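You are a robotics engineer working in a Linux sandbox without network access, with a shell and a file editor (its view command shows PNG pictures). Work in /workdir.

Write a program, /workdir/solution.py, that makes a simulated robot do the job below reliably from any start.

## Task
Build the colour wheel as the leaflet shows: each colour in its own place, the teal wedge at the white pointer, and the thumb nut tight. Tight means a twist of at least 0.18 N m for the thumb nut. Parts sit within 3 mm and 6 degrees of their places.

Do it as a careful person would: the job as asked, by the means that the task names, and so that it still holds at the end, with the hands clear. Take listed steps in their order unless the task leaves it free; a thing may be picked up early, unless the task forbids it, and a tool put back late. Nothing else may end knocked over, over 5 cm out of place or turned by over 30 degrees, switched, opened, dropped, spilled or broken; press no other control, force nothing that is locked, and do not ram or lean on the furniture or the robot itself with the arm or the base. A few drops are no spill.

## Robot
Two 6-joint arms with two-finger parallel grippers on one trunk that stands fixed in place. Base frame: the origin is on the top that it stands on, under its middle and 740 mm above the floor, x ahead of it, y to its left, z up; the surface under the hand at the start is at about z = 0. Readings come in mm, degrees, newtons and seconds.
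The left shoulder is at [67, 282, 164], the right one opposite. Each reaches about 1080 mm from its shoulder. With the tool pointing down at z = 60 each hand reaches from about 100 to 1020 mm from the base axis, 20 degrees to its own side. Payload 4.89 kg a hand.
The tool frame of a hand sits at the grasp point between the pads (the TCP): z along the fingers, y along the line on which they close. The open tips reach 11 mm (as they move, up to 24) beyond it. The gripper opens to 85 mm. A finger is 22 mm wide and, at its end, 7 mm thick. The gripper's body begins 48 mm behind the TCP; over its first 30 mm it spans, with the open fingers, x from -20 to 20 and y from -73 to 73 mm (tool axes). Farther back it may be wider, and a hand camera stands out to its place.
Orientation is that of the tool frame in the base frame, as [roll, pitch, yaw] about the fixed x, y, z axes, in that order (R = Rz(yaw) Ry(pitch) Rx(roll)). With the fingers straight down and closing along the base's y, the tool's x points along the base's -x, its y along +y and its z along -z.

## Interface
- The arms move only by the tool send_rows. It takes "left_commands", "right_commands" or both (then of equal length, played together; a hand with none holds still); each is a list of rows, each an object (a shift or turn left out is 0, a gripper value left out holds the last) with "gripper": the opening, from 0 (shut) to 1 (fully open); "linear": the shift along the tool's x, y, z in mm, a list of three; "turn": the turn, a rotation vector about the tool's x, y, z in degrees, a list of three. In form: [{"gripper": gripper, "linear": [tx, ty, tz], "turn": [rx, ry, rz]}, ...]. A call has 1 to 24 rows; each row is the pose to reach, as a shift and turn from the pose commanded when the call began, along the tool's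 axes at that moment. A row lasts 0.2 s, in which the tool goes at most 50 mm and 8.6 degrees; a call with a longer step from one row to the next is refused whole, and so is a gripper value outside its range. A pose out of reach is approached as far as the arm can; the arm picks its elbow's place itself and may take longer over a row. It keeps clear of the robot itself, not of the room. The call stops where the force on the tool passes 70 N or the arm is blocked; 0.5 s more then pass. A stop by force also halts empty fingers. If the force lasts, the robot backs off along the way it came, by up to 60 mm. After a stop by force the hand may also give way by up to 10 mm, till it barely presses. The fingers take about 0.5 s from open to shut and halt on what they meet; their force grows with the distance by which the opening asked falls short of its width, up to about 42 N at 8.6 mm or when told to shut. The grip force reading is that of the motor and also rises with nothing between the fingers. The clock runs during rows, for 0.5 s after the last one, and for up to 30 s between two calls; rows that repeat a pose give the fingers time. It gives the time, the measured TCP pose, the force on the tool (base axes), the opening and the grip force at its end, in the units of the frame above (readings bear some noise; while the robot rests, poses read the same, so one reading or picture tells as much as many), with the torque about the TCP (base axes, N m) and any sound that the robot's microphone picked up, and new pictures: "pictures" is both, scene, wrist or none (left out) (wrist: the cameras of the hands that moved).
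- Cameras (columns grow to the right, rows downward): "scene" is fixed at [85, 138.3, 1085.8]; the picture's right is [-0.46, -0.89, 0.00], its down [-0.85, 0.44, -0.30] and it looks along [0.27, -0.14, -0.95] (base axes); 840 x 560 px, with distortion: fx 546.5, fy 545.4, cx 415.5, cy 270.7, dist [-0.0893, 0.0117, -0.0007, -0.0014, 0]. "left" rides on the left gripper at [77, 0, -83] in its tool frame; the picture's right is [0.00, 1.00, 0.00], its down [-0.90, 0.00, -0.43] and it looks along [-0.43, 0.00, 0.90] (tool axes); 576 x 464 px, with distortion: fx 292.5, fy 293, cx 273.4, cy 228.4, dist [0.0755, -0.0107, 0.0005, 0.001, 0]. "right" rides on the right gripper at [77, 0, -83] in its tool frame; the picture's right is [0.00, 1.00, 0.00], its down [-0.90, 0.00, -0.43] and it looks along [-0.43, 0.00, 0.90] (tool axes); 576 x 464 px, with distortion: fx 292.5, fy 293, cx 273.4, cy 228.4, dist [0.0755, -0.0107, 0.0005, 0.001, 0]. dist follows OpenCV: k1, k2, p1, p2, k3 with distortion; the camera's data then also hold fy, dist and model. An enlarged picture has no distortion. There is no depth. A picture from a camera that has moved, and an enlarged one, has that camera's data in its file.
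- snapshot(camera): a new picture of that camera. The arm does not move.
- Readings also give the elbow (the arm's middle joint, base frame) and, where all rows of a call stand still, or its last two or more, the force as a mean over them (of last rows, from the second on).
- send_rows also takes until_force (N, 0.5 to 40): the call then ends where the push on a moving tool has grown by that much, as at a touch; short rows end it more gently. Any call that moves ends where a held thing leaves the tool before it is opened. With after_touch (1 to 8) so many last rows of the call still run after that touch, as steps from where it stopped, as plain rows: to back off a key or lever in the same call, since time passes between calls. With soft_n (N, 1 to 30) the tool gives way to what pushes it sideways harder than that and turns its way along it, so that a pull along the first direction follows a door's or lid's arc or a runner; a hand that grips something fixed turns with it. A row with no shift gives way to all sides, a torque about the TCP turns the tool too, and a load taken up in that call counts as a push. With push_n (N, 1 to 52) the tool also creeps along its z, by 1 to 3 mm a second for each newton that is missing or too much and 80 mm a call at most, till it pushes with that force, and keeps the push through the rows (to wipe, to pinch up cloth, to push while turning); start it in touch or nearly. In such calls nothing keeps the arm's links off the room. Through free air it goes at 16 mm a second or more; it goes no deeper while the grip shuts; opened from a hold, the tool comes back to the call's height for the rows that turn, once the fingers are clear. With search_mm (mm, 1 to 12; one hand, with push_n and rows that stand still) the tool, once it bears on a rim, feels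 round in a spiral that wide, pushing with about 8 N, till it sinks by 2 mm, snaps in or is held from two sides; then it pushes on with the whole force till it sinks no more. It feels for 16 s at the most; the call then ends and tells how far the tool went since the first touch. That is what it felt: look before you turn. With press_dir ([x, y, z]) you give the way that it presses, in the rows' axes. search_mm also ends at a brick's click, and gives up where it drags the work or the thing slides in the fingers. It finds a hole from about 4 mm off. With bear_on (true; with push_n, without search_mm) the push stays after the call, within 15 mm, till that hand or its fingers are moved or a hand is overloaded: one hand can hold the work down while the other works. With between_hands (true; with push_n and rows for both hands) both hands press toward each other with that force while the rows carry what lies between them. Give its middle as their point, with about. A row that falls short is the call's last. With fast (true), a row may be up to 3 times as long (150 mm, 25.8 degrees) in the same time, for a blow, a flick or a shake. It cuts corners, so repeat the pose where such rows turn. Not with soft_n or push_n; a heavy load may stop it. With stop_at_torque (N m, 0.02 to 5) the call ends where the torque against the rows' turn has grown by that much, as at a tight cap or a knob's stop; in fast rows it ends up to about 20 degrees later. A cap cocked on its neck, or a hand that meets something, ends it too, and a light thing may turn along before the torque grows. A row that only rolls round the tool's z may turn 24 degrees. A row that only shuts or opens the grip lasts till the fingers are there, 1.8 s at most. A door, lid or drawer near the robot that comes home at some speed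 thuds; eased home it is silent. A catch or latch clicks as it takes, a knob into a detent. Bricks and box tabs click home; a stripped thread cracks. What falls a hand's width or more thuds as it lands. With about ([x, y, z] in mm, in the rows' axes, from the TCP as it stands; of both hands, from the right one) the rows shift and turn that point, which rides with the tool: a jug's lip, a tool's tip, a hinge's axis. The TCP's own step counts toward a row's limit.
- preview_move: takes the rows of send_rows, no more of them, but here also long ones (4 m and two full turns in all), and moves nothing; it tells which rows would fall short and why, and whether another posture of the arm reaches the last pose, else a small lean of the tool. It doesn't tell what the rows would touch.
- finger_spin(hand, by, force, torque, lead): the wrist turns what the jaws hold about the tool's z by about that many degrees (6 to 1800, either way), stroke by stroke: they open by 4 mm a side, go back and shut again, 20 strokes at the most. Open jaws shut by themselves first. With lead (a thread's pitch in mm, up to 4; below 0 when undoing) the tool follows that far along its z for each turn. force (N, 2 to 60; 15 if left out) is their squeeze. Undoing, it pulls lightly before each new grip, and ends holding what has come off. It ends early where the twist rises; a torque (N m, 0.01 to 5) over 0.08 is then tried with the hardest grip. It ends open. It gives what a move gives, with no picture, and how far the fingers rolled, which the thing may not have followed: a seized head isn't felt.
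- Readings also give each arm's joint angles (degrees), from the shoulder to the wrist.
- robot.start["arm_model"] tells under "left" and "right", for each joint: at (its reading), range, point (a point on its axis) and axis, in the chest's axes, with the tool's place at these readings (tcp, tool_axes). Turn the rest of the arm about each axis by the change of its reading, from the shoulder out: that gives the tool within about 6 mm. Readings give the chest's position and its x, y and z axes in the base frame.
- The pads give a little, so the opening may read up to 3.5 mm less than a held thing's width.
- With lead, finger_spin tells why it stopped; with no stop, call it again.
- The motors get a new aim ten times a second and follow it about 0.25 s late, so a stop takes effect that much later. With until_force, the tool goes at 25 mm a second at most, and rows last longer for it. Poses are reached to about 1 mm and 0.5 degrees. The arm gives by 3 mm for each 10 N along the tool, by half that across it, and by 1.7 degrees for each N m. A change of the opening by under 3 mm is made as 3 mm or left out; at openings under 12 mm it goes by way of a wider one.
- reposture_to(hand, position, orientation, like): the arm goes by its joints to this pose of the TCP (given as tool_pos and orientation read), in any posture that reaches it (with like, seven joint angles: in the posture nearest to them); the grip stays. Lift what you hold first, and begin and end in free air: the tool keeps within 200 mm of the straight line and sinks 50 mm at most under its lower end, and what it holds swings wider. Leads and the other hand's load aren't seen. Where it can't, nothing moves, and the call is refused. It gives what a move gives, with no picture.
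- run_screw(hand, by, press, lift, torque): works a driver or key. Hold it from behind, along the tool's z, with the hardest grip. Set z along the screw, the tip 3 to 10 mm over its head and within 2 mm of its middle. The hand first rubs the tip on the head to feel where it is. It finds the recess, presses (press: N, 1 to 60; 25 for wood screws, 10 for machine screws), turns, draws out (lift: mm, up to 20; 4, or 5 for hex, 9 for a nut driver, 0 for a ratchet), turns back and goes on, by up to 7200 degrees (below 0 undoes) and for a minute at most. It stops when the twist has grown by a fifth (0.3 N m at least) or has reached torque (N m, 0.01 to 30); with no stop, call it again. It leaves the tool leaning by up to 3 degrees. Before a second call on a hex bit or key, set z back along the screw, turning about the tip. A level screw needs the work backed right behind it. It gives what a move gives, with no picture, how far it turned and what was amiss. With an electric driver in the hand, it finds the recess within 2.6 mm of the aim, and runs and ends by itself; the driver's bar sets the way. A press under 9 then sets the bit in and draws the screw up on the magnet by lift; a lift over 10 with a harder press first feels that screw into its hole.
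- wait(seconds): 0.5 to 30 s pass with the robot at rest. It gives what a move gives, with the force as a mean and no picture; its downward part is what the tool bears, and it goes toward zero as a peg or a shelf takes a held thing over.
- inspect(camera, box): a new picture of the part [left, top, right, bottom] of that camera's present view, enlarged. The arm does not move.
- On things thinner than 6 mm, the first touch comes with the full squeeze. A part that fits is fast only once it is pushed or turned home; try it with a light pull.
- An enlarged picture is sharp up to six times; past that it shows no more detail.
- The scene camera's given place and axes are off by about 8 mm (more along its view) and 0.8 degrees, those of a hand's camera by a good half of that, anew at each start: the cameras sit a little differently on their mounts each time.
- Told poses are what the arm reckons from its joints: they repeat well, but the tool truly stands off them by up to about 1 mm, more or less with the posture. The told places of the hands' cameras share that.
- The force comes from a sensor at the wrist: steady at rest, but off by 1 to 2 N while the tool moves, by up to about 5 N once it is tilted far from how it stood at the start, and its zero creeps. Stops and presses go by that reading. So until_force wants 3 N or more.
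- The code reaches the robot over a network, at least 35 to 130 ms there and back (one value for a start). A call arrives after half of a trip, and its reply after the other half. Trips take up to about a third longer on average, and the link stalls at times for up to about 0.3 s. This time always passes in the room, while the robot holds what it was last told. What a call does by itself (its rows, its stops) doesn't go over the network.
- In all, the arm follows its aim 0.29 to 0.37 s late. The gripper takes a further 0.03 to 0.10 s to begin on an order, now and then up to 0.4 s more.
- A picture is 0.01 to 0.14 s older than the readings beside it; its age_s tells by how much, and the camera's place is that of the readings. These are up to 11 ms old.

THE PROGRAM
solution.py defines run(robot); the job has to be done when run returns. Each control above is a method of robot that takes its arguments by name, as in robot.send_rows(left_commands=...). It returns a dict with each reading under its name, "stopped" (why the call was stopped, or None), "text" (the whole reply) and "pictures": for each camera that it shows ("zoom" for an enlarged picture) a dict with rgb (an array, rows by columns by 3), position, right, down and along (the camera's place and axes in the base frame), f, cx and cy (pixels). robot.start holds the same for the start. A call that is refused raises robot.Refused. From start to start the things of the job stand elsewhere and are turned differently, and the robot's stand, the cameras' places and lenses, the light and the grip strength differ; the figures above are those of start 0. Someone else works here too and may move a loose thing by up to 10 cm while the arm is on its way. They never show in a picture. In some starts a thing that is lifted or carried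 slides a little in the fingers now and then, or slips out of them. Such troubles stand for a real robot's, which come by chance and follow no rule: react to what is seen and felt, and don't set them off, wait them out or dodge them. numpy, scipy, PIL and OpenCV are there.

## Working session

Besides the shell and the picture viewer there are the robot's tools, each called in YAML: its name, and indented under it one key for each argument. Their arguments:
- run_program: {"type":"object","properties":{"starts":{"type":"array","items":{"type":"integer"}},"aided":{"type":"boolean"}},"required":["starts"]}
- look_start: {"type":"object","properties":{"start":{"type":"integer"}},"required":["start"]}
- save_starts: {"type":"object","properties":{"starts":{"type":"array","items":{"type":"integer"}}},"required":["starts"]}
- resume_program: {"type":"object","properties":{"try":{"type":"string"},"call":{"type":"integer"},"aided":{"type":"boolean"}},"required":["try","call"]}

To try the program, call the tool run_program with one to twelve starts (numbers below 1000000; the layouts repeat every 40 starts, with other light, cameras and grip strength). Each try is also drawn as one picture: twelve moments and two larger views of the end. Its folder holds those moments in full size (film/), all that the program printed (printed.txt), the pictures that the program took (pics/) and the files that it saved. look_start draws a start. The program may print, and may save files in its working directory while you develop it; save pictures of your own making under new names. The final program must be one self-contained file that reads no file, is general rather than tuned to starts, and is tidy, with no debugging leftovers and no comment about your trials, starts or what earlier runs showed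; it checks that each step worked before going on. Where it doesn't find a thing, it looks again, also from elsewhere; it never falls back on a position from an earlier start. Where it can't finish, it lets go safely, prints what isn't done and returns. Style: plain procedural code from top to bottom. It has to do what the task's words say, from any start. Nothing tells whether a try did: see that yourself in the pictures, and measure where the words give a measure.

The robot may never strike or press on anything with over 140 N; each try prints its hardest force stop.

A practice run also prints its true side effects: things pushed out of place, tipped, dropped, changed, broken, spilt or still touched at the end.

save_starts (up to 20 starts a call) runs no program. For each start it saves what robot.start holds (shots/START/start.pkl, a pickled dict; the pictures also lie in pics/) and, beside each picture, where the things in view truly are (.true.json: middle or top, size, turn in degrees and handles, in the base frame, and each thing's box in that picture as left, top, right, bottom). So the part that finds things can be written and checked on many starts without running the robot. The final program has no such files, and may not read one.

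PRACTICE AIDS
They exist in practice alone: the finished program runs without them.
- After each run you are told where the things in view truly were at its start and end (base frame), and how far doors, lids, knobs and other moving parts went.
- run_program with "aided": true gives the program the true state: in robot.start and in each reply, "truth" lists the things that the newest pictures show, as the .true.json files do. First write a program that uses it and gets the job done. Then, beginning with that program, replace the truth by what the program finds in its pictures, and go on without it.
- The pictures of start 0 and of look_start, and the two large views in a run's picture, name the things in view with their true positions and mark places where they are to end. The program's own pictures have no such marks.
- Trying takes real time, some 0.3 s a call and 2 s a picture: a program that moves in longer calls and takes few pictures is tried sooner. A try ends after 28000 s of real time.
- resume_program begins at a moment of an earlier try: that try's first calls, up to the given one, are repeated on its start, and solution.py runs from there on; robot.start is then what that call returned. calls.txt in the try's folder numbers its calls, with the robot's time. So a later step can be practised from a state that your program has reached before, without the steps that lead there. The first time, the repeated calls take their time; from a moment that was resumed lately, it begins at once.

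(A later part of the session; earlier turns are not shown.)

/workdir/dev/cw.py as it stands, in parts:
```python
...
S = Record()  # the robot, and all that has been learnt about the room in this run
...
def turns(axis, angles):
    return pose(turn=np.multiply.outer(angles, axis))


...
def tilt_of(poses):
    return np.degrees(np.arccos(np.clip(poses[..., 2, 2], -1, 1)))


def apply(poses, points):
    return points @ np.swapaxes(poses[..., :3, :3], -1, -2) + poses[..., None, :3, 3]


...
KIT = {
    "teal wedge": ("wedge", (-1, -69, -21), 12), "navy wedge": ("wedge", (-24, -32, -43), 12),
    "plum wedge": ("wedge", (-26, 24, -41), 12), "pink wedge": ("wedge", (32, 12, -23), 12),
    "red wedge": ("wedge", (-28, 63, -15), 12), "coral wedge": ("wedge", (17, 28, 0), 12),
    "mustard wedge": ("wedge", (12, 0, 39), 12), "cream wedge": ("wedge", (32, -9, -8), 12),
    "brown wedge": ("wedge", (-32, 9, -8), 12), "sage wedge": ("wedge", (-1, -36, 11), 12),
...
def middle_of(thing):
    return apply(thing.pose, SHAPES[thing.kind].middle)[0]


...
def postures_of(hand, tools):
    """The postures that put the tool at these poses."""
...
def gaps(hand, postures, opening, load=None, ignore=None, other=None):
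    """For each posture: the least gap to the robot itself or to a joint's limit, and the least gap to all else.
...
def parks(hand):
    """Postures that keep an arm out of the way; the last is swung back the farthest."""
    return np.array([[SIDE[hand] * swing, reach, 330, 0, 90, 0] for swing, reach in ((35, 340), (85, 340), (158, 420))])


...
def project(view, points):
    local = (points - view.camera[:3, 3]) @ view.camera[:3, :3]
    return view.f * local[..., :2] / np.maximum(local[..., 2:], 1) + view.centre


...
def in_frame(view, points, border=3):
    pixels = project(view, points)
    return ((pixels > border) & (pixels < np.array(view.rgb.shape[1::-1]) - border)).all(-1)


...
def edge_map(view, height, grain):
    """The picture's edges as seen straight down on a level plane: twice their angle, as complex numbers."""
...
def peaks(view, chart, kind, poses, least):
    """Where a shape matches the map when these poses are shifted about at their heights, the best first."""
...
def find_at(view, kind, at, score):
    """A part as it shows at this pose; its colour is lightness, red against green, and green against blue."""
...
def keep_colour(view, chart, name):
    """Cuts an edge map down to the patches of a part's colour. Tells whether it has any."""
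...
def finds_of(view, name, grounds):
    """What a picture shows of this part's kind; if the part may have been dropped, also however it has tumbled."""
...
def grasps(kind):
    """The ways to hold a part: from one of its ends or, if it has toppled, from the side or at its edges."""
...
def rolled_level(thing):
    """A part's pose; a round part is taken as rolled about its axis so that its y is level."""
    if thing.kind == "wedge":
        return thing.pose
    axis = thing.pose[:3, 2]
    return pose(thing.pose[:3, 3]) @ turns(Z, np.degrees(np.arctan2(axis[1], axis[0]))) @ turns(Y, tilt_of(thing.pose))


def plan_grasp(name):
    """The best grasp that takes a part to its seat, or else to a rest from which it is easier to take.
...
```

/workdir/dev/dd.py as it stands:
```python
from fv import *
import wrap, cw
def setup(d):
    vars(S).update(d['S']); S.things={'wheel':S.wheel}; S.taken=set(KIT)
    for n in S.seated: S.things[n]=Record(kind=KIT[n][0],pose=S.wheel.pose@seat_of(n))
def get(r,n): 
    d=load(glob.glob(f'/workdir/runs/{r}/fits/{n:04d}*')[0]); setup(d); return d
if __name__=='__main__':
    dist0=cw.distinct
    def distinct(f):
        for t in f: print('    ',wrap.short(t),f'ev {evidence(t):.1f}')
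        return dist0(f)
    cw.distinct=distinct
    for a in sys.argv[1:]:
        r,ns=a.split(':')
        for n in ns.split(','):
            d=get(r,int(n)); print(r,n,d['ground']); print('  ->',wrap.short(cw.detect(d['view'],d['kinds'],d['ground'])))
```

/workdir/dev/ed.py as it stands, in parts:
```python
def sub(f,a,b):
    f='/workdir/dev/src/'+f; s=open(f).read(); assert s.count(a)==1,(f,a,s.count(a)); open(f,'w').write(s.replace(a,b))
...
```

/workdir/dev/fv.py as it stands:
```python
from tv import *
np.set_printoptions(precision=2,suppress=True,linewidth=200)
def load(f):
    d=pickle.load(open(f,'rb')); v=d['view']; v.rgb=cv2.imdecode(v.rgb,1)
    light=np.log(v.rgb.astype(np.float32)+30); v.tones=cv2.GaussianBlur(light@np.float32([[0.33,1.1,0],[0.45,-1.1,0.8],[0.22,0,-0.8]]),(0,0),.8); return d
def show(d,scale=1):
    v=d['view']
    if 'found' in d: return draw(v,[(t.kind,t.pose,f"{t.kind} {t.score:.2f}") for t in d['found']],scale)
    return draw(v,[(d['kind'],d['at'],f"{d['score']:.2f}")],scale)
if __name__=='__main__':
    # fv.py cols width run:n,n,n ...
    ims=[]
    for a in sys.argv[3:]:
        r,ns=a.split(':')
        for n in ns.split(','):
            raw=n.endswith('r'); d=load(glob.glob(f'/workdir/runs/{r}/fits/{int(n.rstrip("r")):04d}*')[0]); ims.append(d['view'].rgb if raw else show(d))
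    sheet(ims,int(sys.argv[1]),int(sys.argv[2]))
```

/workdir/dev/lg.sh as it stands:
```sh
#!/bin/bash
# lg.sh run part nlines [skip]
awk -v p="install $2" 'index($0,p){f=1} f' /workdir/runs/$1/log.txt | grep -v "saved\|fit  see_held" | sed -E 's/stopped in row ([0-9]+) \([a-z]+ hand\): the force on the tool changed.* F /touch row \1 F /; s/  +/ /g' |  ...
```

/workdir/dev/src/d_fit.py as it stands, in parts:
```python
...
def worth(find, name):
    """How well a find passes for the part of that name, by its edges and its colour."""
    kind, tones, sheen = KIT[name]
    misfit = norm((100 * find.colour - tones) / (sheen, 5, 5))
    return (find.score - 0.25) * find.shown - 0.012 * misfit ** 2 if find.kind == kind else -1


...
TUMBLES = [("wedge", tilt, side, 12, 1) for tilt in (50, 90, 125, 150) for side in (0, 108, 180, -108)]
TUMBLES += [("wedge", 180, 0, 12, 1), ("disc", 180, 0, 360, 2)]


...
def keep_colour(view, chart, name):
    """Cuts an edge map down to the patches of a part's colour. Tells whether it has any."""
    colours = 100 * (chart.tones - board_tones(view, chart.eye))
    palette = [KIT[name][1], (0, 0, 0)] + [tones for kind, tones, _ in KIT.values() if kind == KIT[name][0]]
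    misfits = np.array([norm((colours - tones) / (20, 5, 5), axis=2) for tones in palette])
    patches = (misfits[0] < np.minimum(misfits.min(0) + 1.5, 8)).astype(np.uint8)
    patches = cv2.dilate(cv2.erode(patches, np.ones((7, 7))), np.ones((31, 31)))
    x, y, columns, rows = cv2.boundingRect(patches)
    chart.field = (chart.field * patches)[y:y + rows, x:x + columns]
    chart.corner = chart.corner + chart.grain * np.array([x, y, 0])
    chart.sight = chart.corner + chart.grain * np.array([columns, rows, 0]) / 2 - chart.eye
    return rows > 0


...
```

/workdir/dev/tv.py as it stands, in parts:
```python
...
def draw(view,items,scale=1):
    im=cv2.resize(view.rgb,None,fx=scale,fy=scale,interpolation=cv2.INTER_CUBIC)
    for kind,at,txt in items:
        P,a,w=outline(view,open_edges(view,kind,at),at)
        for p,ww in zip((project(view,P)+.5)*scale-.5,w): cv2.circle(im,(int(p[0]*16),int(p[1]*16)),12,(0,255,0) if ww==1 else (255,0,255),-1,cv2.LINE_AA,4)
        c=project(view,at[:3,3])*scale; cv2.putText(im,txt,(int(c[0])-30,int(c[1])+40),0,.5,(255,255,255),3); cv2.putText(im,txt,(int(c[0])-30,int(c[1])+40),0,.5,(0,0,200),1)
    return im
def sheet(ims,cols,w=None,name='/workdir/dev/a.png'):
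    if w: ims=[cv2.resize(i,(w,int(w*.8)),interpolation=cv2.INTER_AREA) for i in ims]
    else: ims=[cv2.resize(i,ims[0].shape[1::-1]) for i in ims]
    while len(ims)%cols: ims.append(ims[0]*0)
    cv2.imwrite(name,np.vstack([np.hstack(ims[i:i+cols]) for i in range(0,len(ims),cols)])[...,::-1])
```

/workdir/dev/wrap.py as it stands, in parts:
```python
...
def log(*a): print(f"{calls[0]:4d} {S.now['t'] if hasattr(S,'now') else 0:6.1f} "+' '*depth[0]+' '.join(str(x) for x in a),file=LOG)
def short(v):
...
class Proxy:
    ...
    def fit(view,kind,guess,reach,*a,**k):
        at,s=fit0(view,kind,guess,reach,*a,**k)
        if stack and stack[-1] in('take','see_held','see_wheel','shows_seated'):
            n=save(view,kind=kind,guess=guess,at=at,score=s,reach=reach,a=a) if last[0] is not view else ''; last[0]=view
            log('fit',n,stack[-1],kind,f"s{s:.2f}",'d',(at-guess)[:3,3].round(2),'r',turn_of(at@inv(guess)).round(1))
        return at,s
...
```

```bash
cd /workdir/dev; W=190 ./lg.sh 028_start258 thumb 400 | grep -v "detect \[\]" | head -70; grep -c "left the tool" ../runs/028_*/log.txt; grep "END" ../runs/028_*/log.txt
```

```text
 691 950.3 install thumb nut
 691 950.3 spot thumb nut [ 209.9 -159.5 13.5] 210 170 0.15
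 696 956.7 = detect [nut[ 207.8 -150.8 25.5]t0 s0.76 c[-39. 9. 26.]] cpu1.4
 696 956.7 = spot True cpu1.9
 696 956.7 = plan_grasp plan(left cost 20 rest None w30 lean 0 U[-62. 574. 50. 0. 90. 76.]) 
 696 956.7 take thumb nut plan(left cost 20 rest None w30 lean 0 U[-62. 574. 50. 0. 90. 76.
 704 974.4 fit 142 take nut s0.74 d [ 0.07 -0.77 0.08] r [0. 0. 0.3]
 708 980.2 = take True 
 710 982.2 put_in left thumb nut
 714 987.1 fit 143 see_held nut s0.78 d [-1.22 -2.53 1.8 ] r [-0.4 2.2 1.4]
 716 988.3 fit 144 see_wheel wheel s0.76 d [ 0.01 0.33 -0.01] r [-0. 0.1 0. ]
 719 991.6 fit 145 see_held nut s0.84 d [-0.03 0.29 0.35] r [0.7 0.2 1. ]
 721 992.8 fit 146 see_wheel wheel s0.76 d [ 0.16 0.27 -0.3 ] r [-0. 0.1 0. ]
 723 998.6 home_in 2 [-0.12 0.12 0.05]
 724 998.6 ! send_rows touch row 6 F [-1.9, -0.2, -0.3] T [0.05, -0.23, 0.0] P [355.1, 242.0, 117.9] w 29.9
 725 1001.5 = feel False 
 725 1001.5 = put_in True 
 725 1001.5 tighten left nut[355.2 239.7 95.2]t0 s0.76 c[-39. 9. 26.]
 726 1001.5 ! finger_spin the grip shut on nothing | fingers rolled: 60.0 strokes: 1 F [-1.2, 0.3, 0.0] T [-0.01, -0.19, 0.0] P [355.1, 241.7, 115.3] w 0.0
 727 1022.2 tz 0.0
 729 1024.3 tz 0.01
 730 1025.3 tz 0.0
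 731 1026.2 tz 0.0
 731 1026.2 holds False 0.0 30
 731 1026.2 = twist False 
 731 1026.2 holds False 0.0 30
 731 1026.2 = tighten False 
 733 1029.2 spot thumb nut [355.2 239.7 95.2] 210 170 0.15
 737 1032.7 = detect [nut[394.1 287.4 57.7]t19 s0.64 c[-16. 12. 34.]] cpu1.3
 737 1032.7 = spot True cpu2.7
 737 1032.7 = plan_grasp plan(left cost 137 rest 0 w30 lean 12 U[ -6. 341. 84. -7. 98. 13.]) 
 737 1032.7 take thumb nut plan(left cost 137 rest 0 w30 lean 12 U[ -6. 341. 84. -7. 98. 13.]
 741 1040.0 fit 149 take nut s0.37 d [ 0.47 1. -0.71] r [ 2.6 3.1 -0.8]
 741 1040.0 = take False 
 741 1040.0 spot thumb nut [394.1 287.4 57.7] 210 170 0.15
 745 1043.2 = spot False cpu3.2
 745 1043.2 spot thumb nut [394.1 287.4 57.7] 360 380 0.25
 749 1049.0 = spot False cpu3.1
 749 1049.0 spot thumb nut [394.1 287.4 57.7] 360 380 0.25
 753 1056.5 = spot False cpu3.2
 753 1056.5 spot thumb nut [405.8 240.5 20. ] 360 380 0.25
 757 1063.3 = spot False cpu3.0
 757 1063.3 spot thumb nut [315.4 340.1 20. ] 360 380 0.25
 761 1069.1 = spot False cpu3.4
 761 1069.1 spot thumb nut [404.9 440.5 20. ] 360 380 0.25
 765 1075.3 = detect [nut[474.5 256.3 61.2]t84 s0.69 c[-55. 1. -0.]] cpu1.1
 765 1075.3 = spot False cpu2.8
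 765 1075.3 spot thumb nut [316.2 140.1 20. ] 360 380 0.25
 769 1081.9 = detect [nut[227.8 228.9 23.1]t64 s0.73 c[-17. 3. -0.]] 
 769 1081.9 = spot False cpu2.8
 769 1081.9 spot thumb nut [225.8 239.7 20. ] 360 380 0.25
 773 1087.5 = spot False cpu2.8
 773 1087.5 spot thumb nut [224.9 439.7 20. ] 360 380 0.25
 777 1093.5 = detect [nut[263.3 361.1 27.6]t98 s0.48 c[-49. 16. 9.]] cpu1.0
 777 1093.5 = detect [nut[295.5 301.7 58.5]t0 s0.52 c[ 4. -4. 42.]] cpu1.1
 777 1093.5 = spot False cpu2.6
 777 1093.5 spot thumb nut [406.7 40.5 20. ] 360 380 0.25
 781 1100.6 = detect [nut[380.3 144.9 57.6]t112 s0.61 c[-31. 20. 6.]] cpu1.2
 781 1100.6 = spot False cpu2.4
 781 1100.6 spot thumb nut [314.5 530.1 20. ] 360 380 0.25
 785 1108.6 = spot False cpu1.6
 785 1108.6 spot thumb nut [115.4 339.2 20. ] 360 380 0.25
 786 1111.3 = spot False 
 786 1111.3 spot thumb nut [226.7 39.7 20. ] 360 380 0.25
 790 1117.0 = spot False cpu2.2
 790 1117.0 spot thumb nut [116.2 139.2 20. ] 360 380 0.25
 794 1122.0 = spot False cpu1.7
 794 1122.0 spot thumb nut [404.2 620.5 20. ] 360 380 0.25
 798 1129.3 = spot False cpu1.3
 798 1129.3 spot thumb nut [317.1 -49.9 20. ] 360 380 0.25
../runs/028_start243/log.txt:0
../runs/028_start245/log.txt:0
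../runs/028_start246/log.txt:0
../runs/028_start248/log.txt:0
../runs/028_start250/log.txt:0
../runs/028_start252/log.txt:1
../runs/028_start254/log.txt:1
../runs/028_start256/log.txt:0
../runs/028_start257/log.txt:0
../runs/028_start258/log.txt:0
../runs/028_start259/log.txt:0
../runs/028_start261/log.txt:0
../runs/028_start243/log.txt: 793 1251.2 END cpu 130
../runs/028_start245/log.txt: 878 1313.9 END cpu 176
../runs/028_start246/log.txt: 806 1181.3 END cpu 133
../runs/028_start248/log.txt: 818 1281.9 END cpu 128
../runs/028_start250/log.txt: 814 1209.6 END cpu 128
../runs/028_start252/log.txt: 843 1284.0 END cpu 134
../runs/028_start254/log.txt: 828 1225.9 END cpu 134
../runs/028_start256/log.txt: 854 1310.0 END cpu 134
../runs/028_start257/log.txt: 808 1343.0 END cpu 130
../runs/028_start258/log.txt:1376 1969.1 END cpu 426
../runs/028_start259/log.txt: 853 1351.2 END cpu 139
../runs/028_start261/log.txt: 881 1344.7 END cpu 150
```

View /workdir/runs/028_start258/film.png

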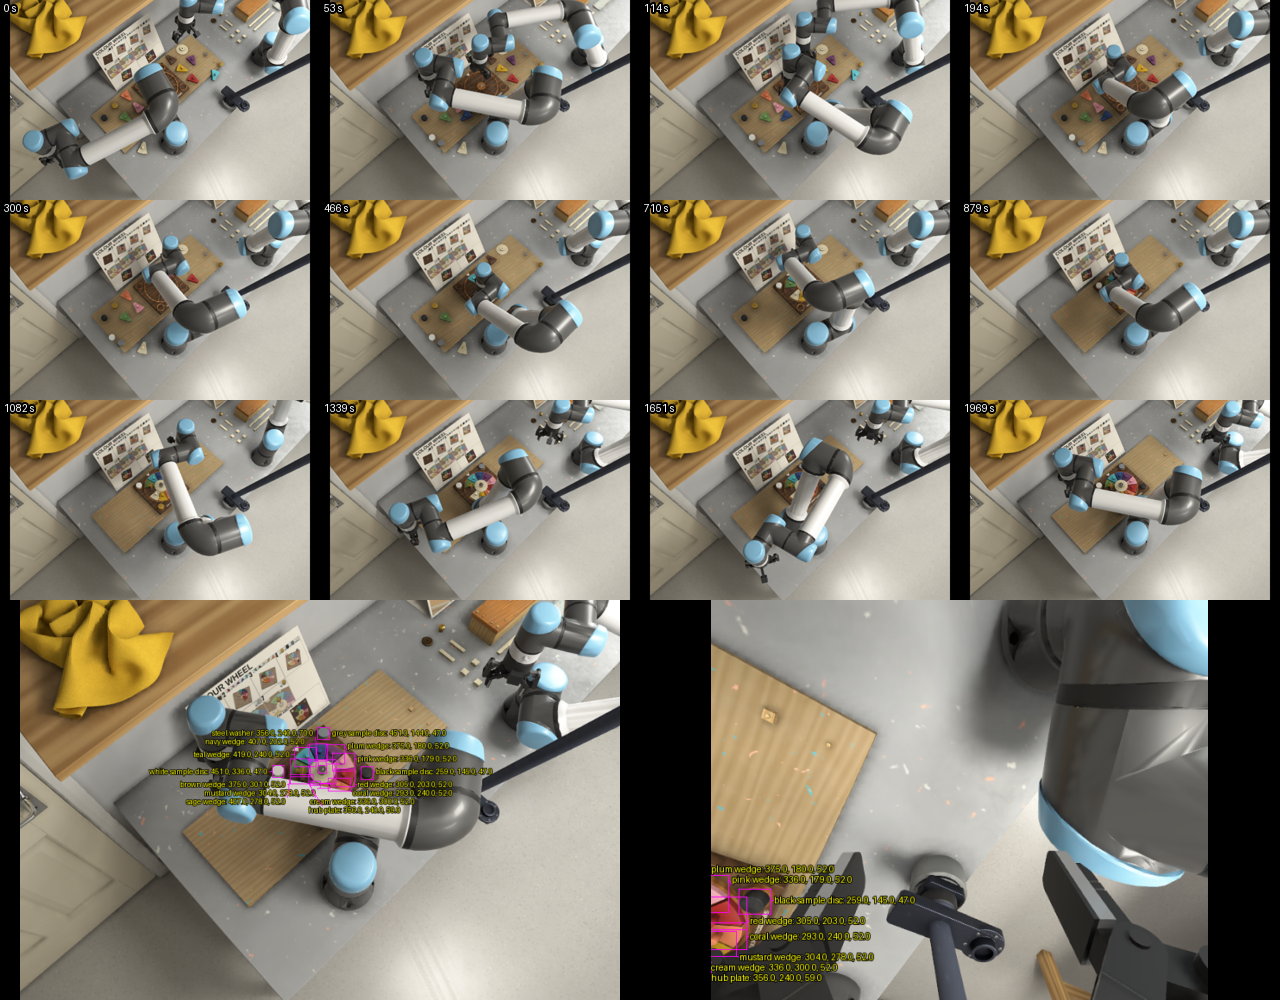

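```bash
cd /workdir/dev; export OMP_NUM_THREADS=1 OPENBLAS_NUM_THREADS=1; for f in ../runs/02[48]_*/log.txt; do echo -n "${f:8:12} "; awk '/put_in (left|right) thumb/{f=1} f' $f | grep "home_in\|! send_rows\|tighten [lr]\|! finger_spin" | head -5 | sed -E 's/^ *[0-9]+ +[0-9.]+ +//; s/! send_rows stopped in row ([0-9]+) .* F /touch\1 F/; s/! finger_spin (.{0,25}).*rolled: ([0-9.]+).* P /FS \1 \2 P/; s/ T \[[^]]*\]//; s/t0 s0.*//; s/! send_rows None \| (.{0,80}).* F /SEARCH \1 F/; s/  +/ /g' | tr '\n' '|' | cut -c1-260; echo; done; grep "saved" ../runs/028_start258/log.txt | awk '$1>=737 && $1<=753'; python3 fv.py 3 500 028_start258:143,145,146,148,149,151r
```

```text
024_start120 home_in 3 [ 0.19 0.21 -0.16]|touch6 F[-0.7, -0.3, -1.0] P [354.6, 41.1, 121.2] w 29.0|tighten left nut[355.3 40.8 94.1]|FS None | fingers 1040.0 P[354.5, 40.7, 116.7] w 44.6|FS None | fingers 930.0 P[353.6, 41.8, 114.9] w 44.6|

024_start121 home_in 4 [ 0.27 0.19 -0.54]|touch7 F[0.8, -0.5, 0.3] P [355.5, 38.9, 117.7] w 29.6|tighten left nut[355.3 40.8 93.4]|FS None | fingers 1060.0 P[353.4, 41.4, 111.9] w 43.5|FS None | fingers 920.0 P[353.5, 40.9, 109.1] w 42.8|

024_start122 home_in 4 [-0.02 0.03 -0.18]|touch6 F[-0.2, -0.1, 0.6] P [355.2, 41.9, 118.2] w 29.3|tighten right nut[354.7 40.8 93.9]|FS None | fingers 1100.0 P[355.1, 40.6, 114.0] w 44.1|FS None | fingers 920.0 P[354.6, 39.9, 109.9] w 44.1|

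024_start124 home_in 2 [ 0.02 0.05 -0.14]|touch8 F[-0.4, 0.0, 0.4] P [352.5, 41.8, 116.9] w 29.2|tighten left nut[354.7 41.4 92.1]|FS None | fingers 910.0 P[354.4, 41.9, 112.5] w 44.0|FS None | fingers 920.0 P[353.7, 43.3, 109.7] w 44.0|

024_start127 home_in 1 [ 0.08 0.18 -0.66]|touch6 F[-1.7, -1.0, 0.0] P [354.3, 40.1, 118.3] w 29.9|tighten right nut[354. 41. 94.]|FS None | fingers 1020.0 P[354.1, 39.8, 115.5] w 44.9|FS None | fingers 930.0 P[353.0, 38.5, 111.7] w 44.9|

024_start129 home_in 4 [ 1.39 0.23 -0.39]|touch5 F[-0.7, 0.1, -0.8] P [355.6, -8.6, 122.6] w 29.2|touch2 F[0.9, 0.2, 0.2] P [354.6, -8.7, 119.3] w 29.2|tighten left nut[354.8 -9.4 93.1]t1 s0.78 c[-11. 6. 28.]|FS None | fingers 1060.0 P[354.9, -8.9, 116.6] w 44.0|

024_start131 
024_start133 home_in 1 [ 0.04 -0.23 0.15]|touch7 F[-0.3, -0.4, 0.9] P [304.6, 388.8, 117.8] w 30.0|tighten left nut[304.4 390.4 93.6]|FS None | fingers 970.0 P[304.4, 388.8, 113.8] w 44.4|FS None | fingers 920.0 P[303.7, 388.5, 110.8] w 44.4|

024_start135 home_in 3 [0.09 0.23 0.27]|touch7 F[0.8, 0.3, 0.2] P [354.8, -9.7, 118.5] w 29.6|tighten left nut[355.3 -10.2 93.4]|FS None | fingers 1170.0 P[353.7, -9.4, 113.8] w 44.0|FS None | fingers 920.0 P[353.1, -7.6, 110.9] w 44.0|

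024_start140 home_in 4 [ 0.26 -0.08 0.72]|touch7 F[0.1, -0.7, -0.1] P [355.4, 40.1, 118.2] w 29.6|tighten right nut[354.7 40.2 93.5]|FS None | fingers 1110.0 P[355.0, 39.6, 114.3] w 44.1|FS None | fingers 930.0 P[354.1, 38.6, 111.1] w 44.1|

024_start147 home_in 2 [-0.08 -0.24 -0.06]|touch6 F[0.4, -0.2, 1.6] P [355.2, 140.4, 116.2] w 29.7|tighten left nut[355.5 140.8 94. ]|FS None | fingers 1050.0 P[355.4, 140.4, 111.6] w 44.0|FS None | fingers 920.0 P[355.1, 140.4, 109.2] w 43.5|

024_start159 home_in 1 [-0.01 -0.09 0.7 ]|touch7 F[-0.6, 0.3, 0.4] P [355.5, 40.1, 118.5] w 30.0|tighten right nut[354. 40.2 94. ]|FS None | fingers 1040.0 P[355.0, 39.4, 114.3] w 44.8|FS None | fingers 920.0 P[355.0, 39.7, 111.3] w 44.8|

028_start243 home_in 1 [0.16 0.03 0.08]|touch6 F[0.4, -0.2, 1.0] P [353.3, -7.8, 121.3] w 30.0|tighten left nut[355.3 -7.6 93.9]|FS None | fingers 1050.0 P[354.0, -8.1, 117.3] w 44.9|FS None | fingers 920.0 P[353.3, -8.0, 113.9] w 44.6|

028_start245 home_in 1 [-0.12 -0.04 0.96]|touch7 F[-0.4, -2.3, 2.0] P [352.8, 40.7, 120.2] w 28.9|tighten left nut[354. 41.4 93.5]|FS None | fingers 1060.0 P[354.0, 40.0, 115.8] w 43.9|FS None | fingers 920.0 P[354.0, 40.5, 113.5] w 43.9|

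028_start246 home_in 4 [ 0.09 -0.18 -0. ]|touch6 F[-0.4, -1.7, -1.2] P [304.9, -9.7, 118.2] w 29.7|tighten right nut[305.1 -10.4 94.1]|FS None | fingers 1100.0 P[303.8, -11.2, 115.1] w 44.0|FS None | fingers 920.0 P[303.5, -11.0, 112.3] w 44.0|

028_start248 home_in 2 [ 0.23 -0.19 -0.39]|touch7 F[-0.1, -0.3, -0.5] P [352.2, 42.5, 116.1] w 29.2|tighten left nut[354.3 41. 93.2]t1 s0.80 c[-36. 10. 29.]|FS None | fingers 1040.0 P[353.7, 40.4, 111.8] w 44.1|FS None | fingers 930.0 P[353.4, 40.7, 107.8] w 44.1|

028_start250 home_in 4 [-0.01 0.3 -0.53]|touch6 F[0.1, 0.3, -0.2] P [353.5, 240.4, 117.8] w 29.6|tighten left nut[354.5 241. 93.9]|FS None | fingers 1030.0 P[353.2, 240.4, 114.8] w 44.1|FS None | fingers 920.0 P[351.4, 241.0, 112.0] w 44.1|

028_start252 home_in 4 [-0.17 -0.69 -0.58]|touch6 F[0.2, 0.0, 1.2] P [356.5, 39.6, 118.1] w 29.3|tighten right nut[355.6 39.2 93.9]|FS None | fingers 1050.0 P[355.5, 38.6, 114.7] w 43.9|FS None | fingers 930.0 P[354.9, 38.3, 111.6] w 43.9|

028_start254 home_in 2 [-0.03 -0. 0.2 ]|touch7 F[1.0, -0.5, -2.2] P [354.5, 39.6, 122.3] w 29.6|tighten left nut[355.2 40.9 94.6]|FS None | fingers 1000.0 P[354.8, 40.4, 118.4] w 44.5|FS None | fingers 920.0 P[353.6, 40.6, 114.6] w 44.5|

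028_start256 home_in 4 [0.19 0.37 0.38]|touch6 F[0.1, 0.8, 1.5] P [355.4, 41.0, 116.3] w 30.5|tighten left nut[354.7 39.2 94. ]|FS None | fingers 1050.0 P[356.9, 40.1, 110.9] w 45.1|FS None | fingers 930.0 P[355.4, 40.6, 107.2] w 44.0|

028_start257 home_in 4 [-0.56 0.11 -0.24]|touch6 F[0.3, -0.3, 1.0] P [351.9, 40.3, 121.7] w 30.1|touch2 F[0.8, -1.9, 1.5] P [352.6, 39.3, 117.7] w 30.1|tighten left nut[353.6 39.2 92.7]t1 s0.79 c[ 3. 5. 27.]|FS None | fingers 920.0 P[351.9, 39.7, 112.7] w 44.8|

028_start258 home_in 2 [-0.12 0.12 0.05]|touch6 F[-1.9, -0.2, -0.3] P [355.1, 242.0, 117.9] w 29.9|tighten left nut[355.2 239.7 95.2]|FS the grip shut on nothing 60.0 P[355.1, 241.7, 115.3] w 0.0|

028_start259 home_in 4 [-0.23 0.27 -0.47]|touch6 F[1.1, -0.1, -1.8] P [353.4, 39.5, 120.3] w 29.2|tighten left nut[353. 41.1 94. ]|FS None | fingers 1060.0 P[352.6, 39.9, 117.3] w 43.9|FS None | fingers 920.0 P[352.0, 40.5, 114.5] w 43.9|

028_start261 home_in 3 [-0.08 0.04 -0.04]|touch6 F[0.1, 0.3, -2.6] P [354.4, 40.2, 117.8] w 29.7|tighten right nut[354.5 40.9 93.6]|FS None | fingers 1010.0 P[354.2, 39.9, 113.5] w 44.0|FS None | fingers 920.0 P[353.6, 39.4, 110.0] w 43.6|

 737 1032.7   saved 147
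 737 1032.7   saved 148
 745 1043.2   saved 150
 745 1043.2   saved 151
 745 1043.2   saved 152
 749 1049.0   saved 153
 749 1049.0   saved 154
 749 1049.0   saved 155
 753 1056.5   saved 156
 753 1056.5   saved 157
 753 1056.5   saved 158
```

View /workdir/dev/a.png

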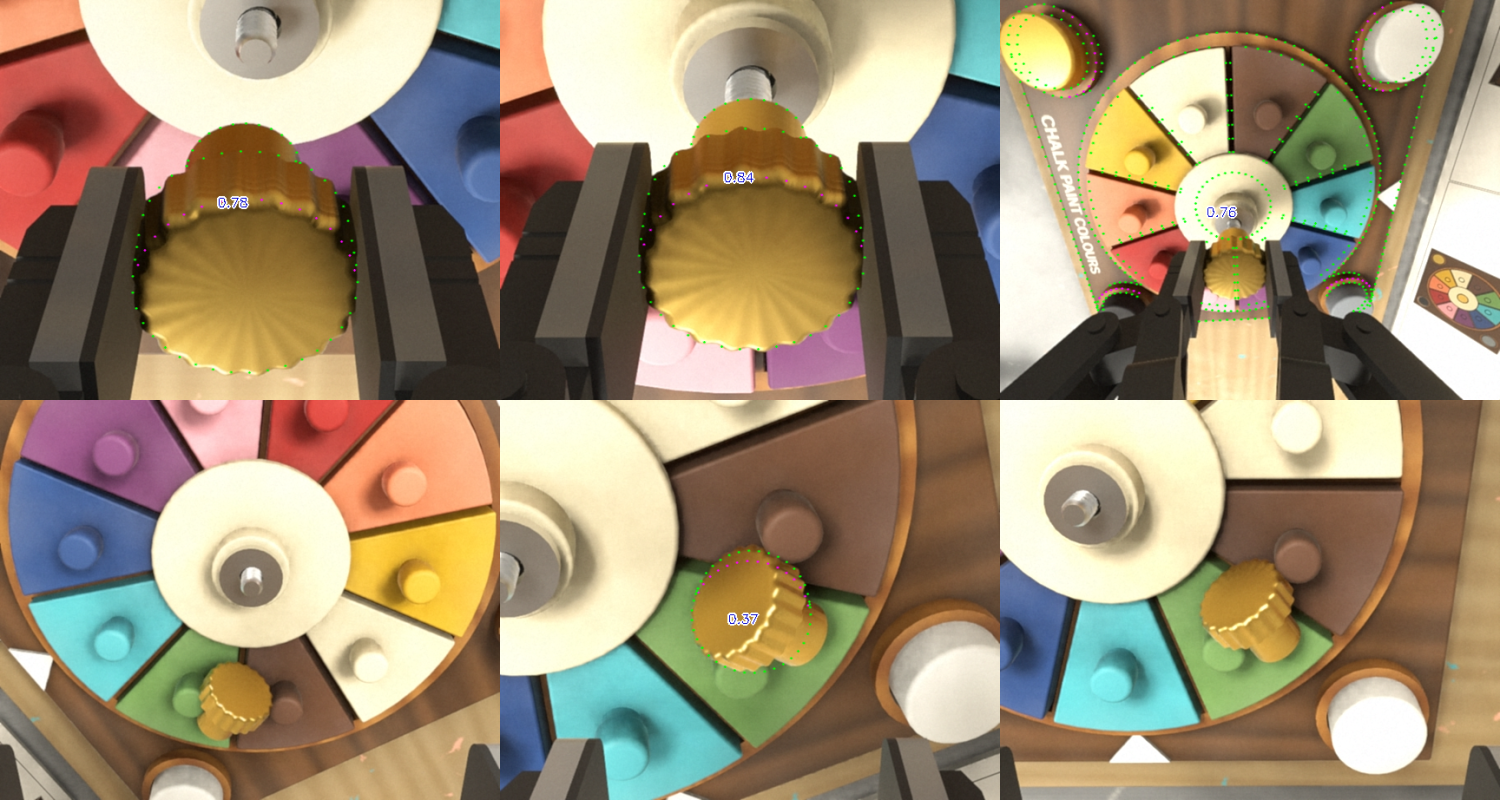

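```bash
cd /workdir/dev; export OMP_NUM_THREADS=1 OPENBLAS_NUM_THREADS=1; python3 - <<'E'
from ed import *
sub('d_fit.py','''TUMBLES += [("wedge", 180, 0, 12, 1), ("disc", 180, 0, 360, 2)]''','''TUMBLES += [("wedge", 180, 0, 12, 1), ("disc", 180, 0, 360, 2)]
TUMBLES += [(kind, tilt, 0, 20, 2) for kind in ("disc", "nut", "washer") for tilt in (35, 60, 120, 145)]''')
E
python3 build.py; cat > t12.py <<'E'
from dd import *
L=open('/workdir/runs/028_start258/log.txt').read().split('\n')
ns=[int(l.split()[-1]) for l in L if 'saved' in l and int(l.split()[0])>735]
c=np.array([394,287,62.]); seen=set(); ims=[]
for n in ns:
    d=get('028_start258',n); v=d['view']
    if d['call'] in seen or not in_frame(v,c[None],40)[0]: continue
    seen.add(d['call']); t0=time.time()
    f=finds_of(v,'thumb nut',[44])
    print(n,[wrap.short(t)+f" w{worth(t,'thumb nut'):.2f}" for t in f if worth(t,'thumb nut')>0.1],round(time.time()-t0,1))
    im=draw(v,[(t.kind,t.pose,'') for t in f]); p=project(v,c); r=v.f*40/norm(v.camera[:3,3]-c)
    ims.append(cv2.resize(cv2.getRectSubPix(im,(int(2*r),int(2*r)),(float(p[0]),float(p[1]))),(220,220),interpolation=cv2.INTER_CUBIC))
    g=[t for t in f if norm(middle_of(t)[:2]-c[:2])<30]
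    if g and len(ims)<5:
        S.things['thumb nut']=g[0]; S.misses=[]; print('   ',wrap.short(plan_grasp('thumb nut')))
    if len(ims)==12: break
sheet(ims,6)
E
python3 t12.py
```

```text
147 ['nut[394.1 287.4  57.7]t19 s0.64 c[-16.  12.  34.] w0.35'] 2.6
    plan(left cost 137 rest 0 w30 lean 12 U[ -6. 341.  84.  -7.  98.  13.])
150 ['nut[413.4 297.8  55.2]t60 s0.39 c[-7.  7. 28.] w0.13'] 2.1
    plan(left cost 156 rest 0 w30 lean 38 U[  9. 346.  77.  20.  81. -22.])
153 ['nut[398.8 290.2  62.1]t60 s0.58 c[-27.   8.  26.] w0.33'] 2.2
    None
156 ['nut[410.5 298.4  64.6]t60 s0.39 c[-42.   8.  26.] w0.14'] 2.3
    plan(left cost 153 rest 0 w30 lean 12 U[ 14. 333.  81.  47.  76. 150.])
159 [] 2.5
162 ['nut[397.2 291.3  67. ]t73 s0.85 c[-36.   8.  30.] w0.59', 'nut[309.5 275.8  62.4]t35 s0.49 c[-31.   9.  41.] w0.14'] 1.5
197 ['nut[397.2 290.5  66.2]t74 s0.86 c[-37.   8.  26.] w0.61', 'nut[317.9 291.8  62.1]t99 s0.43 c[-38.   8.  38.] w0.12'] 1.5
200 ['nut[310.5 277.5  62.2]t60 s0.46 c[-0.  7. 40.] w0.11'] 1.5
203 ['nut[397.2 290.3  65.2]t74 s0.89 c[-24.   7.  27.] w0.64'] 1.2
206 [] 1.2
209 ['nut[317.7 275.4  66.4]t120 s0.48 c[-11.   5.  39.] w0.15'] 2.1
212 ['nut[400.9 286.9  59.4]t0 s0.37 c[-33.   8.  26.] w0.12'] 1.8
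```

View /workdir/dev/a.png

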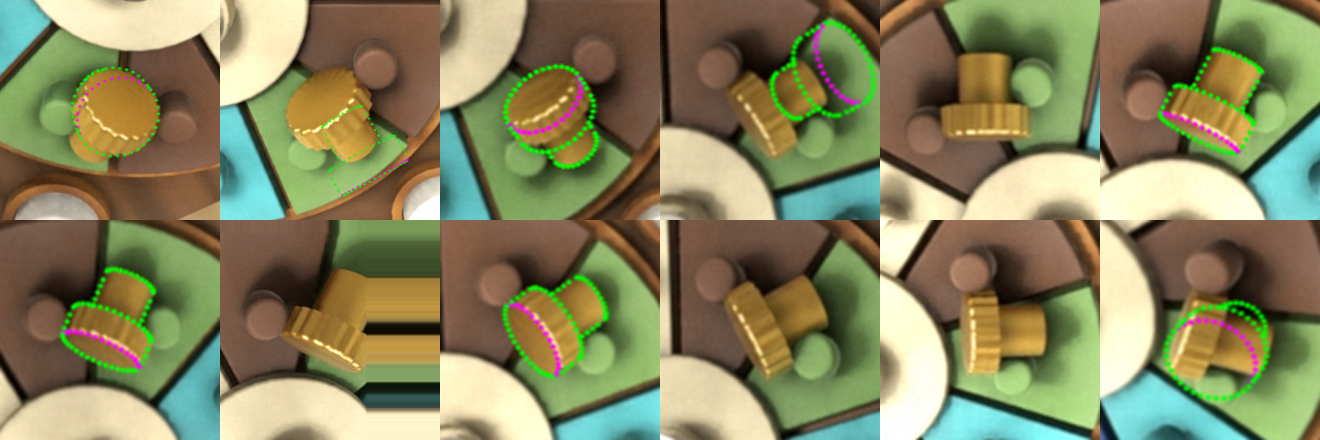

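```bash
cd /workdir/dev; export OMP_NUM_THREADS=1 OPENBLAS_NUM_THREADS=1; cat > t13.py <<'E'
from dd import *
d=get('028_start258',203); T=max(finds_of(d['view'],'thumb nut',[44]),key=lambda t:t.score).pose
c=apply(T,SHAPES['nut'].middle)[0]; ims=[]
for n in (147,150,153,156,159,162,197,206,209,212):
    d=get('028_start258',n); v=d['view']
    at,s=fit(v,'nut',T,3); f=find_at(v,'nut',at,s)
    out=[]
    for name in None,'thumb nut':
        chart=edge_map(v,59,1.3)
        if name: keep_colour(v,chart,name)
        for tilt in 72,90:
            lying=turns(Y,tilt); lying=up(44-apply(lying,SHAPES['nut'].corners)[:,2].min())@lying
            P=list(peaks(v,chart,'nut',turns(Z,np.arange(0,360,20))@lying,0.16))
            k=[i for i,p in enumerate(P) if norm(project(v,apply(p,SHAPES['nut'].middle)[0])-project(v,c))*norm(v.camera[:3,3]-c)/v.f<7]
            out.append((k[0],round(float(np.degrees(np.arccos(P[k[0]][:3,2]@T[:3,2]))))) if k else None)
    print(n,wrap.short(f),out)
    ims.append(cv2.resize((np.clip(np.abs(chart.field)*400,0,255)).astype(np.uint8)[...,None].repeat(3,2),(300,300)))
sheet(ims,5)
E
python3 t13.py
```

```text
147 nut[397.2 289.9  63.8]t72 s0.71 c[-15.  12.  34.] [(38, 9), (19, 127), (5, 9), (2, 19)]
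150 nut[397.6 290.2  63.7]t73 s0.79 c[-5.  9. 31.] [None, None, None, None]
153 nut[397.3 290.   65.5]t74 s0.77 c[-22.   8.  26.] [(15, 9), None, (2, 11), None]
156 nut[397.6 291.1  69.2]t73 s0.79 c[-35.   8.  27.] [(20, 9), (56, 18), (8, 9), (6, 18)]
159 nut[398.4 290.   66.7]t76 s0.76 c[-47.   8.  29.] [(30, 9), None, (4, 9), None]
162 nut[397.1 291.8  68.1]t73 s0.85 c[-36.   8.  30.] [(1, 9), (20, 18), (1, 9), (0, 18)]
197 nut[397.  290.8  67.5]t74 s0.87 c[-37.   8.  26.] [(12, 9), (33, 18), (6, 11), (5, 18)]
206 nut[399.  289.3  68.7]t73 s0.76 c[-48.   8.  29.] [(38, 11), None, (6, 11), None]
209 nut[397.2 292.3  69.4]t73 s0.75 c[-20.   9.  28.] [(1, 9), None, (1, 9), None]
212 nut[397.1 293.5  69.9]t73 s0.73 c[-29.   8.  27.] [None, (5, 18), (0, 9), (2, 18)]
```

```bash
cd /workdir/dev; export OMP_NUM_THREADS=1 OPENBLAS_NUM_THREADS=1; for f in ../runs/02[2348]_*/log.txt; do awk '/install thumb/{f=1} f' $f | grep -m1 "detect \[nut" | sed -E 's/.*detect//' | cut -c1-70; done; python3 - <<'E'
from ed import *
sub('d_fit.py','''TUMBLES += [("wedge", 180, 0, 12, 1), ("disc", 180, 0, 360, 2)]
TUMBLES += [(kind, tilt, 0, 20, 2) for kind in ("disc", "nut", "washer") for tilt in (35, 60, 120, 145)]''','''TUMBLES += [("wedge", 180, 0, 12, 1), ("disc", 180, 0, 360, 2)] + [("disc", tilt, 0, 20, 2) for tilt in (60, 120, 148)]
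TUMBLES += [("nut", tilt, 0, 15, 6) for tilt in (40, 72, 110, 145)]''')
sub('d_fit.py','''np.ones((31, 31)))''','''np.ones((31, 31) if KIT[name][0] == "wedge" else (13, 13)))''')
E
python3 build.py; python3 t13.py; python3 t12.py
```

```text
 [nut[ 247.6 -366.9   25.5]t0 s0.71 c[-29.   9.  29.]] 
 [nut[ 268.6 -387.6   25.5]t0 s0.78 c[-26.   7.  29.]] 
 [nut[ 147.9 -342.2   13.5]t180 s0.84 c[-3.  5. 26.]] 
 [nut[ 244.  -421.7   13.5]t0 s0.82 c[-6.  5. 26.]] 
 [nut[ 179.5 -394.7   13.5]t0 s0.81 c[-11.   5.  27.]] 
 [nut[ 282.9 -419.4   25.5]t0 s0.78 c[-11.   6.  28.]] 
 [nut[ 152.1 -369.9   13.5]t180 s0.82 c[18.  5. 28.]] 
 [nut[ 90.  -47.7  13.5]t180 s0.79 c[-5.  5. 28.]] 
 [nut[ 242.6 -504.4   13.5]t180 s0.81 c[13.  4. 27.]] 
 [nut[ 227.5 -440.3   13.5]t0 s0.76 c[ 6.  5. 27.]] 
 [nut[218.9 103.6  31.1]t98 s0.68 c[-8.  0. -1.]] 
 [nut[ 175.5 -387.4   13.5]t0 s0.83 c[-29.   6.  26.]] 
 [nut[ 262.3 -434.5   27.6]t7 s0.85 c[-21.   7.  28.]] cpu1.3
 [nut[ 269.4 -432.3   13.5]t0 s0.79 c[-11.   5.  26.]] 
 [nut[ 217.1 -474.1   13.5]t0 s0.78 c[ 5.  5. 27.]] 
 [nut[ 253.1 -363.2   25.5]t0 s0.80 c[-36.  10.  29.]] cpu1.2
 [nut[ 244.9 -216.3   13.5]t0 s0.84 c[-46.   9.  26.]] cpu1.3
 [nut[ 193.7 -402.1   18.1]t18 s0.84 c[-4.  5. 27.]] cpu1.3
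 [nut[ 228.8 -409.6   13.5]t0 s0.80 c[-11.   6.  28.]] cpu1.0
 [nut[ 275.9 -358.6   25.4]t0 s0.80 c[-19.  12.  29.]] cpu1.2
 [nut[ 206.6 -411.7   13.5]t0 s0.79 c[ 3.  5. 27.]] 
 [nut[ 207.8 -150.8   25.5]t0 s0.76 c[-39.   9.  26.]] cpu1.4
 [nut[ 273.7 -371.6   25.5]t0 s0.76 c[-40.  10.  30.]] cpu1.2
 [nut[ 228.6 -444.9   13.5]t180 s0.85 c[-1.  5. 28.]] 
147 nut[397.1 289.8  64. ]t72 s0.71 c[-15.  12.  34.] [(38, 9), (19, 127), (6, 9), (2, 19)]
150 nut[397.6 290.3  63.7]t73 s0.81 c[-5.  9. 31.] [None, None, (0, 9), (0, 129)]
153 nut[397.1 290.   65.9]t74 s0.78 c[-23.   7.  26.] [(15, 9), None, (0, 11), (9, 147)]
156 nut[397.7 290.9  68.7]t73 s0.83 c[-35.   8.  27.] [(20, 9), (56, 18), (1, 9), (0, 18)]
159 nut[398.6 289.9  67.5]t75 s0.81 c[-48.   7.  29.] [(30, 9), None, (3, 9), None]
162 nut[397.1 291.9  68.5]t73 s0.84 c[-35.   9.  30.] [(1, 9), (20, 18), (1, 9), (3, 18)]
197 nut[397.1 290.7  67.2]t74 s0.84 c[-38.   8.  27.] [(12, 9), (33, 18), (4, 9), (2, 18)]
206 nut[399.1 289.3  68.7]t73 s0.78 c[-49.   8.  29.] [(38, 11), None, (1, 11), None]
209 nut[397.4 292.2  69.3]t73 s0.72 c[-20.   9.  28.] [(1, 9), None, (1, 9), None]
212 nut[397.1 293.4  69.9]t73 s0.73 c[-30.   8.  28.] [None, (5, 18), (0, 9), (1, 18)]
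147 ['nut[397.4 290.2  63.3]t72 s0.68 c[-14.  12.  34.] w0.39'] 3.7
    None
150 ['nut[397.7 290.3  63.7]t72 s0.78 c[-6.  9. 31.] w0.51'] 2.2
    None
153 ['nut[398.1 289.9  62.3]t72 s0.78 c[-21.   7.  26.] w0.52', 'nut[316.5 290.   58.7]t89 s0.54 c[-31.   7.  39.] w0.22'] 3.3
    None
156 ['nut[397.6 290.4  66.2]t72 s0.79 c[-35.   8.  27.] w0.54', 'nut[286.3 312.7  62.4]t95 s0.46 c[ 2.  6. 32.] w0.17'] 3.4
    None
159 ['nut[397.  290.2  61.7]t72 s0.67 c[-47.   7.  29.] w0.42'] 3.3
162 ['nut[397.4 291.   66.2]t72 s0.84 c[-36.   8.  30.] w0.58', 'nut[308.8 276.3  62.9]t40 s0.55 c[-15.   7.  41.] w0.20'] 3.3
197 ['nut[397.4 290.1  64.4]t72 s0.84 c[-38.   8.  26.] w0.59', 'nut[317.9 291.8  62.1]t99 s0.43 c[-38.   8.  38.] w0.12'] 3.6
200 [] 3.9
203 ['nut[397.1 290.4  65.6]t74 s0.89 c[-24.   7.  27.] w0.64'] 3.1
206 ['nut[397.9 289.8  64.7]t72 s0.74 c[-47.   7.  29.] w0.49'] 3.2
209 ['nut[397.6 290.9  66.2]t72 s0.70 c[-19.   8.  28.] w0.44', 'nut[308.9 277.4  64.1]t40 s0.44 c[-12.   7.  40.] w0.10'] 3.0
212 ['nut[398.3 290.5  65.3]t72 s0.64 c[-31.   8.  28.] w0.39'] 2.4
```

```bash
cd /workdir/dev; export OMP_NUM_THREADS=1 OPENBLAS_NUM_THREADS=1; cat > t14.py <<'E'
from dd import *
d=get('028_start258',197); t=max(finds_of(d['view'],'thumb nut',[44]),key=lambda t:t.score); S.things['thumb nut']=t; S.misses=[]
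part=rolled_level(t); print(apply(inv(S.wheel.pose),middle_of(t)), apply(t.pose,SHAPES['nut'].corners)[:,2].min(), S.hands)
for hand in S.hands:
  for g in grasps('nut'):
    tools=part@g.tools; ok=tilt_of(DOWN@tools)<56
    if not ok.any(): continue
    tools=tools[ok]
    R=[gaps(hand,postures_of(hand,at),o,ignore=t,other=parks(OTHER[hand])[-1]) for at,o in ((tools,g.width+16),(tools,g.width+8),(tools,g.width),(tools@BACK,g.width+16))]
    own=np.min([r[0] for r in R],0); k=np.argmax(np.where(own>0,np.minimum(R[1][1],R[2][1]),-99))
    print(hand,g.width,g.end,g.lean,ok.sum(),'own',own[k].round(),[r[1][k].round(1) for r in R],tilt_of(DOWN@tools[k]).round())
E
python3 t14.py
```

```text
[[41.81 50.19 64.33]] 51.22750632261868 ['left', 'right']
left 30 1 25 7 own 43.0 [np.float64(-6.3), np.float64(-5.4), np.float64(-5.4), np.float64(8.0)] 51.0
left 30 1 -25 7 own 43.0 [np.float64(-6.3), np.float64(-5.4), np.float64(-5.4), np.float64(8.0)] 51.0
left 30 1 38 7 own 73.0 [np.float64(-0.6), np.float64(-2.2), np.float64(-2.8), np.float64(23.3)] 36.0
left 30 1 -38 7 own 73.0 [np.float64(-0.6), np.float64(-2.2), np.float64(-2.8), np.float64(23.3)] 36.0
left 30 1 50 9 own 93.0 [np.float64(-2.3), np.float64(-2.1), np.float64(-1.8), np.float64(31.4)] 26.0
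left 30 1 -50 9 own 93.0 [np.float64(-2.3), np.float64(-2.1), np.float64(-1.8), np.float64(31.4)] 26.0
left 30 0 90 5 own 80.0 [np.float64(-3.0), np.float64(-3.4), np.float64(-6.3), np.float64(39.1)] 38.0
left 30 0 90 5 own 162.0 [np.float64(-5.6), np.float64(-5.1), np.float64(-5.5), np.float64(59.6)] 41.0
left 30 0 90 7 own 119.0 [np.float64(-3.8), np.float64(-3.2), np.float64(-5.2), np.float64(36.9)] 35.0
left 27 0 90 7 own 121.0 [np.float64(1.9), np.float64(0.0), np.float64(-1.1), np.float64(49.8)] 23.0
left 30 0 90 7 own 119.0 [np.float64(-3.8), np.float64(-3.2), np.float64(-5.2), np.float64(36.9)] 35.0
left 27 0 90 7 own 101.0 [np.float64(1.9), np.float64(0.0), np.float64(-1.1), np.float64(49.8)] 23.0
left 30 0 90 7 own 99.0 [np.float64(-2.1), np.float64(-3.6), np.float64(-4.8), np.float64(42.0)] 28.0
left 30 0 90 7 own 99.0 [np.float64(-2.1), np.float64(-3.6), np.float64(-4.8), np.float64(42.0)] 28.0
right 30 1 25 7 own 87.0 [np.float64(-5.9), np.float64(-4.6), np.float64(-4.1), np.float64(25.1)] 48.0
right 30 1 -25 7 own 21.0 [np.float64(-5.9), np.float64(-4.6), np.float64(-4.1), np.float64(25.1)] 48.0
right 30 1 38 7 own 130.0 [np.float64(-0.6), np.float64(-2.2), np.float64(-2.8), np.float64(23.3)] 36.0
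right 30 1 -38 7 own 130.0 [np.float64(-0.6), np.float64(-2.2), np.float64(-2.8), np.float64(23.3)] 36.0
right 30 1 50 9 own 144.0 [np.float64(-2.3), np.float64(-2.1), np.float64(-1.8), np.float64(31.4)] 26.0
right 30 1 -50 9 own 144.0 [np.float64(-2.3), np.float64(-2.1), np.float64(-1.8), np.float64(31.4)] 26.0
right 30 0 90 5 own -330.0 [np.float64(-3.0), np.float64(-3.4), np.float64(-6.3), np.float64(39.1)] 38.0
right 30 0 90 5 own -330.0 [np.float64(-3.0), np.float64(-3.4), np.float64(-6.3), np.float64(44.2)] 38.0
right 30 0 90 7 own 18.0 [np.float64(-3.8), np.float64(-3.2), np.float64(-5.2), np.float64(36.9)] 35.0
right 27 0 90 7 own 148.0 [np.float64(1.9), np.float64(0.0), np.float64(-1.1), np.float64(49.8)] 23.0
right 30 0 90 7 own 173.0 [np.float64(-3.8), np.float64(-3.2), np.float64(-5.2), np.float64(36.9)] 35.0
right 27 0 90 7 own 155.0 [np.float64(1.9), np.float64(0.0), np.float64(-1.1), np.float64(49.8)] 23.0
right 30 0 90 7 own 173.0 [np.float64(-2.1), np.float64(-3.6), np.float64(-4.8), np.float64(42.0)] 28.0
right 30 0 90 7 own 173.0 [np.float64(-2.1), np.float64(-3.6), np.float64(-4.8), np.float64(42.0)] 28.0
```

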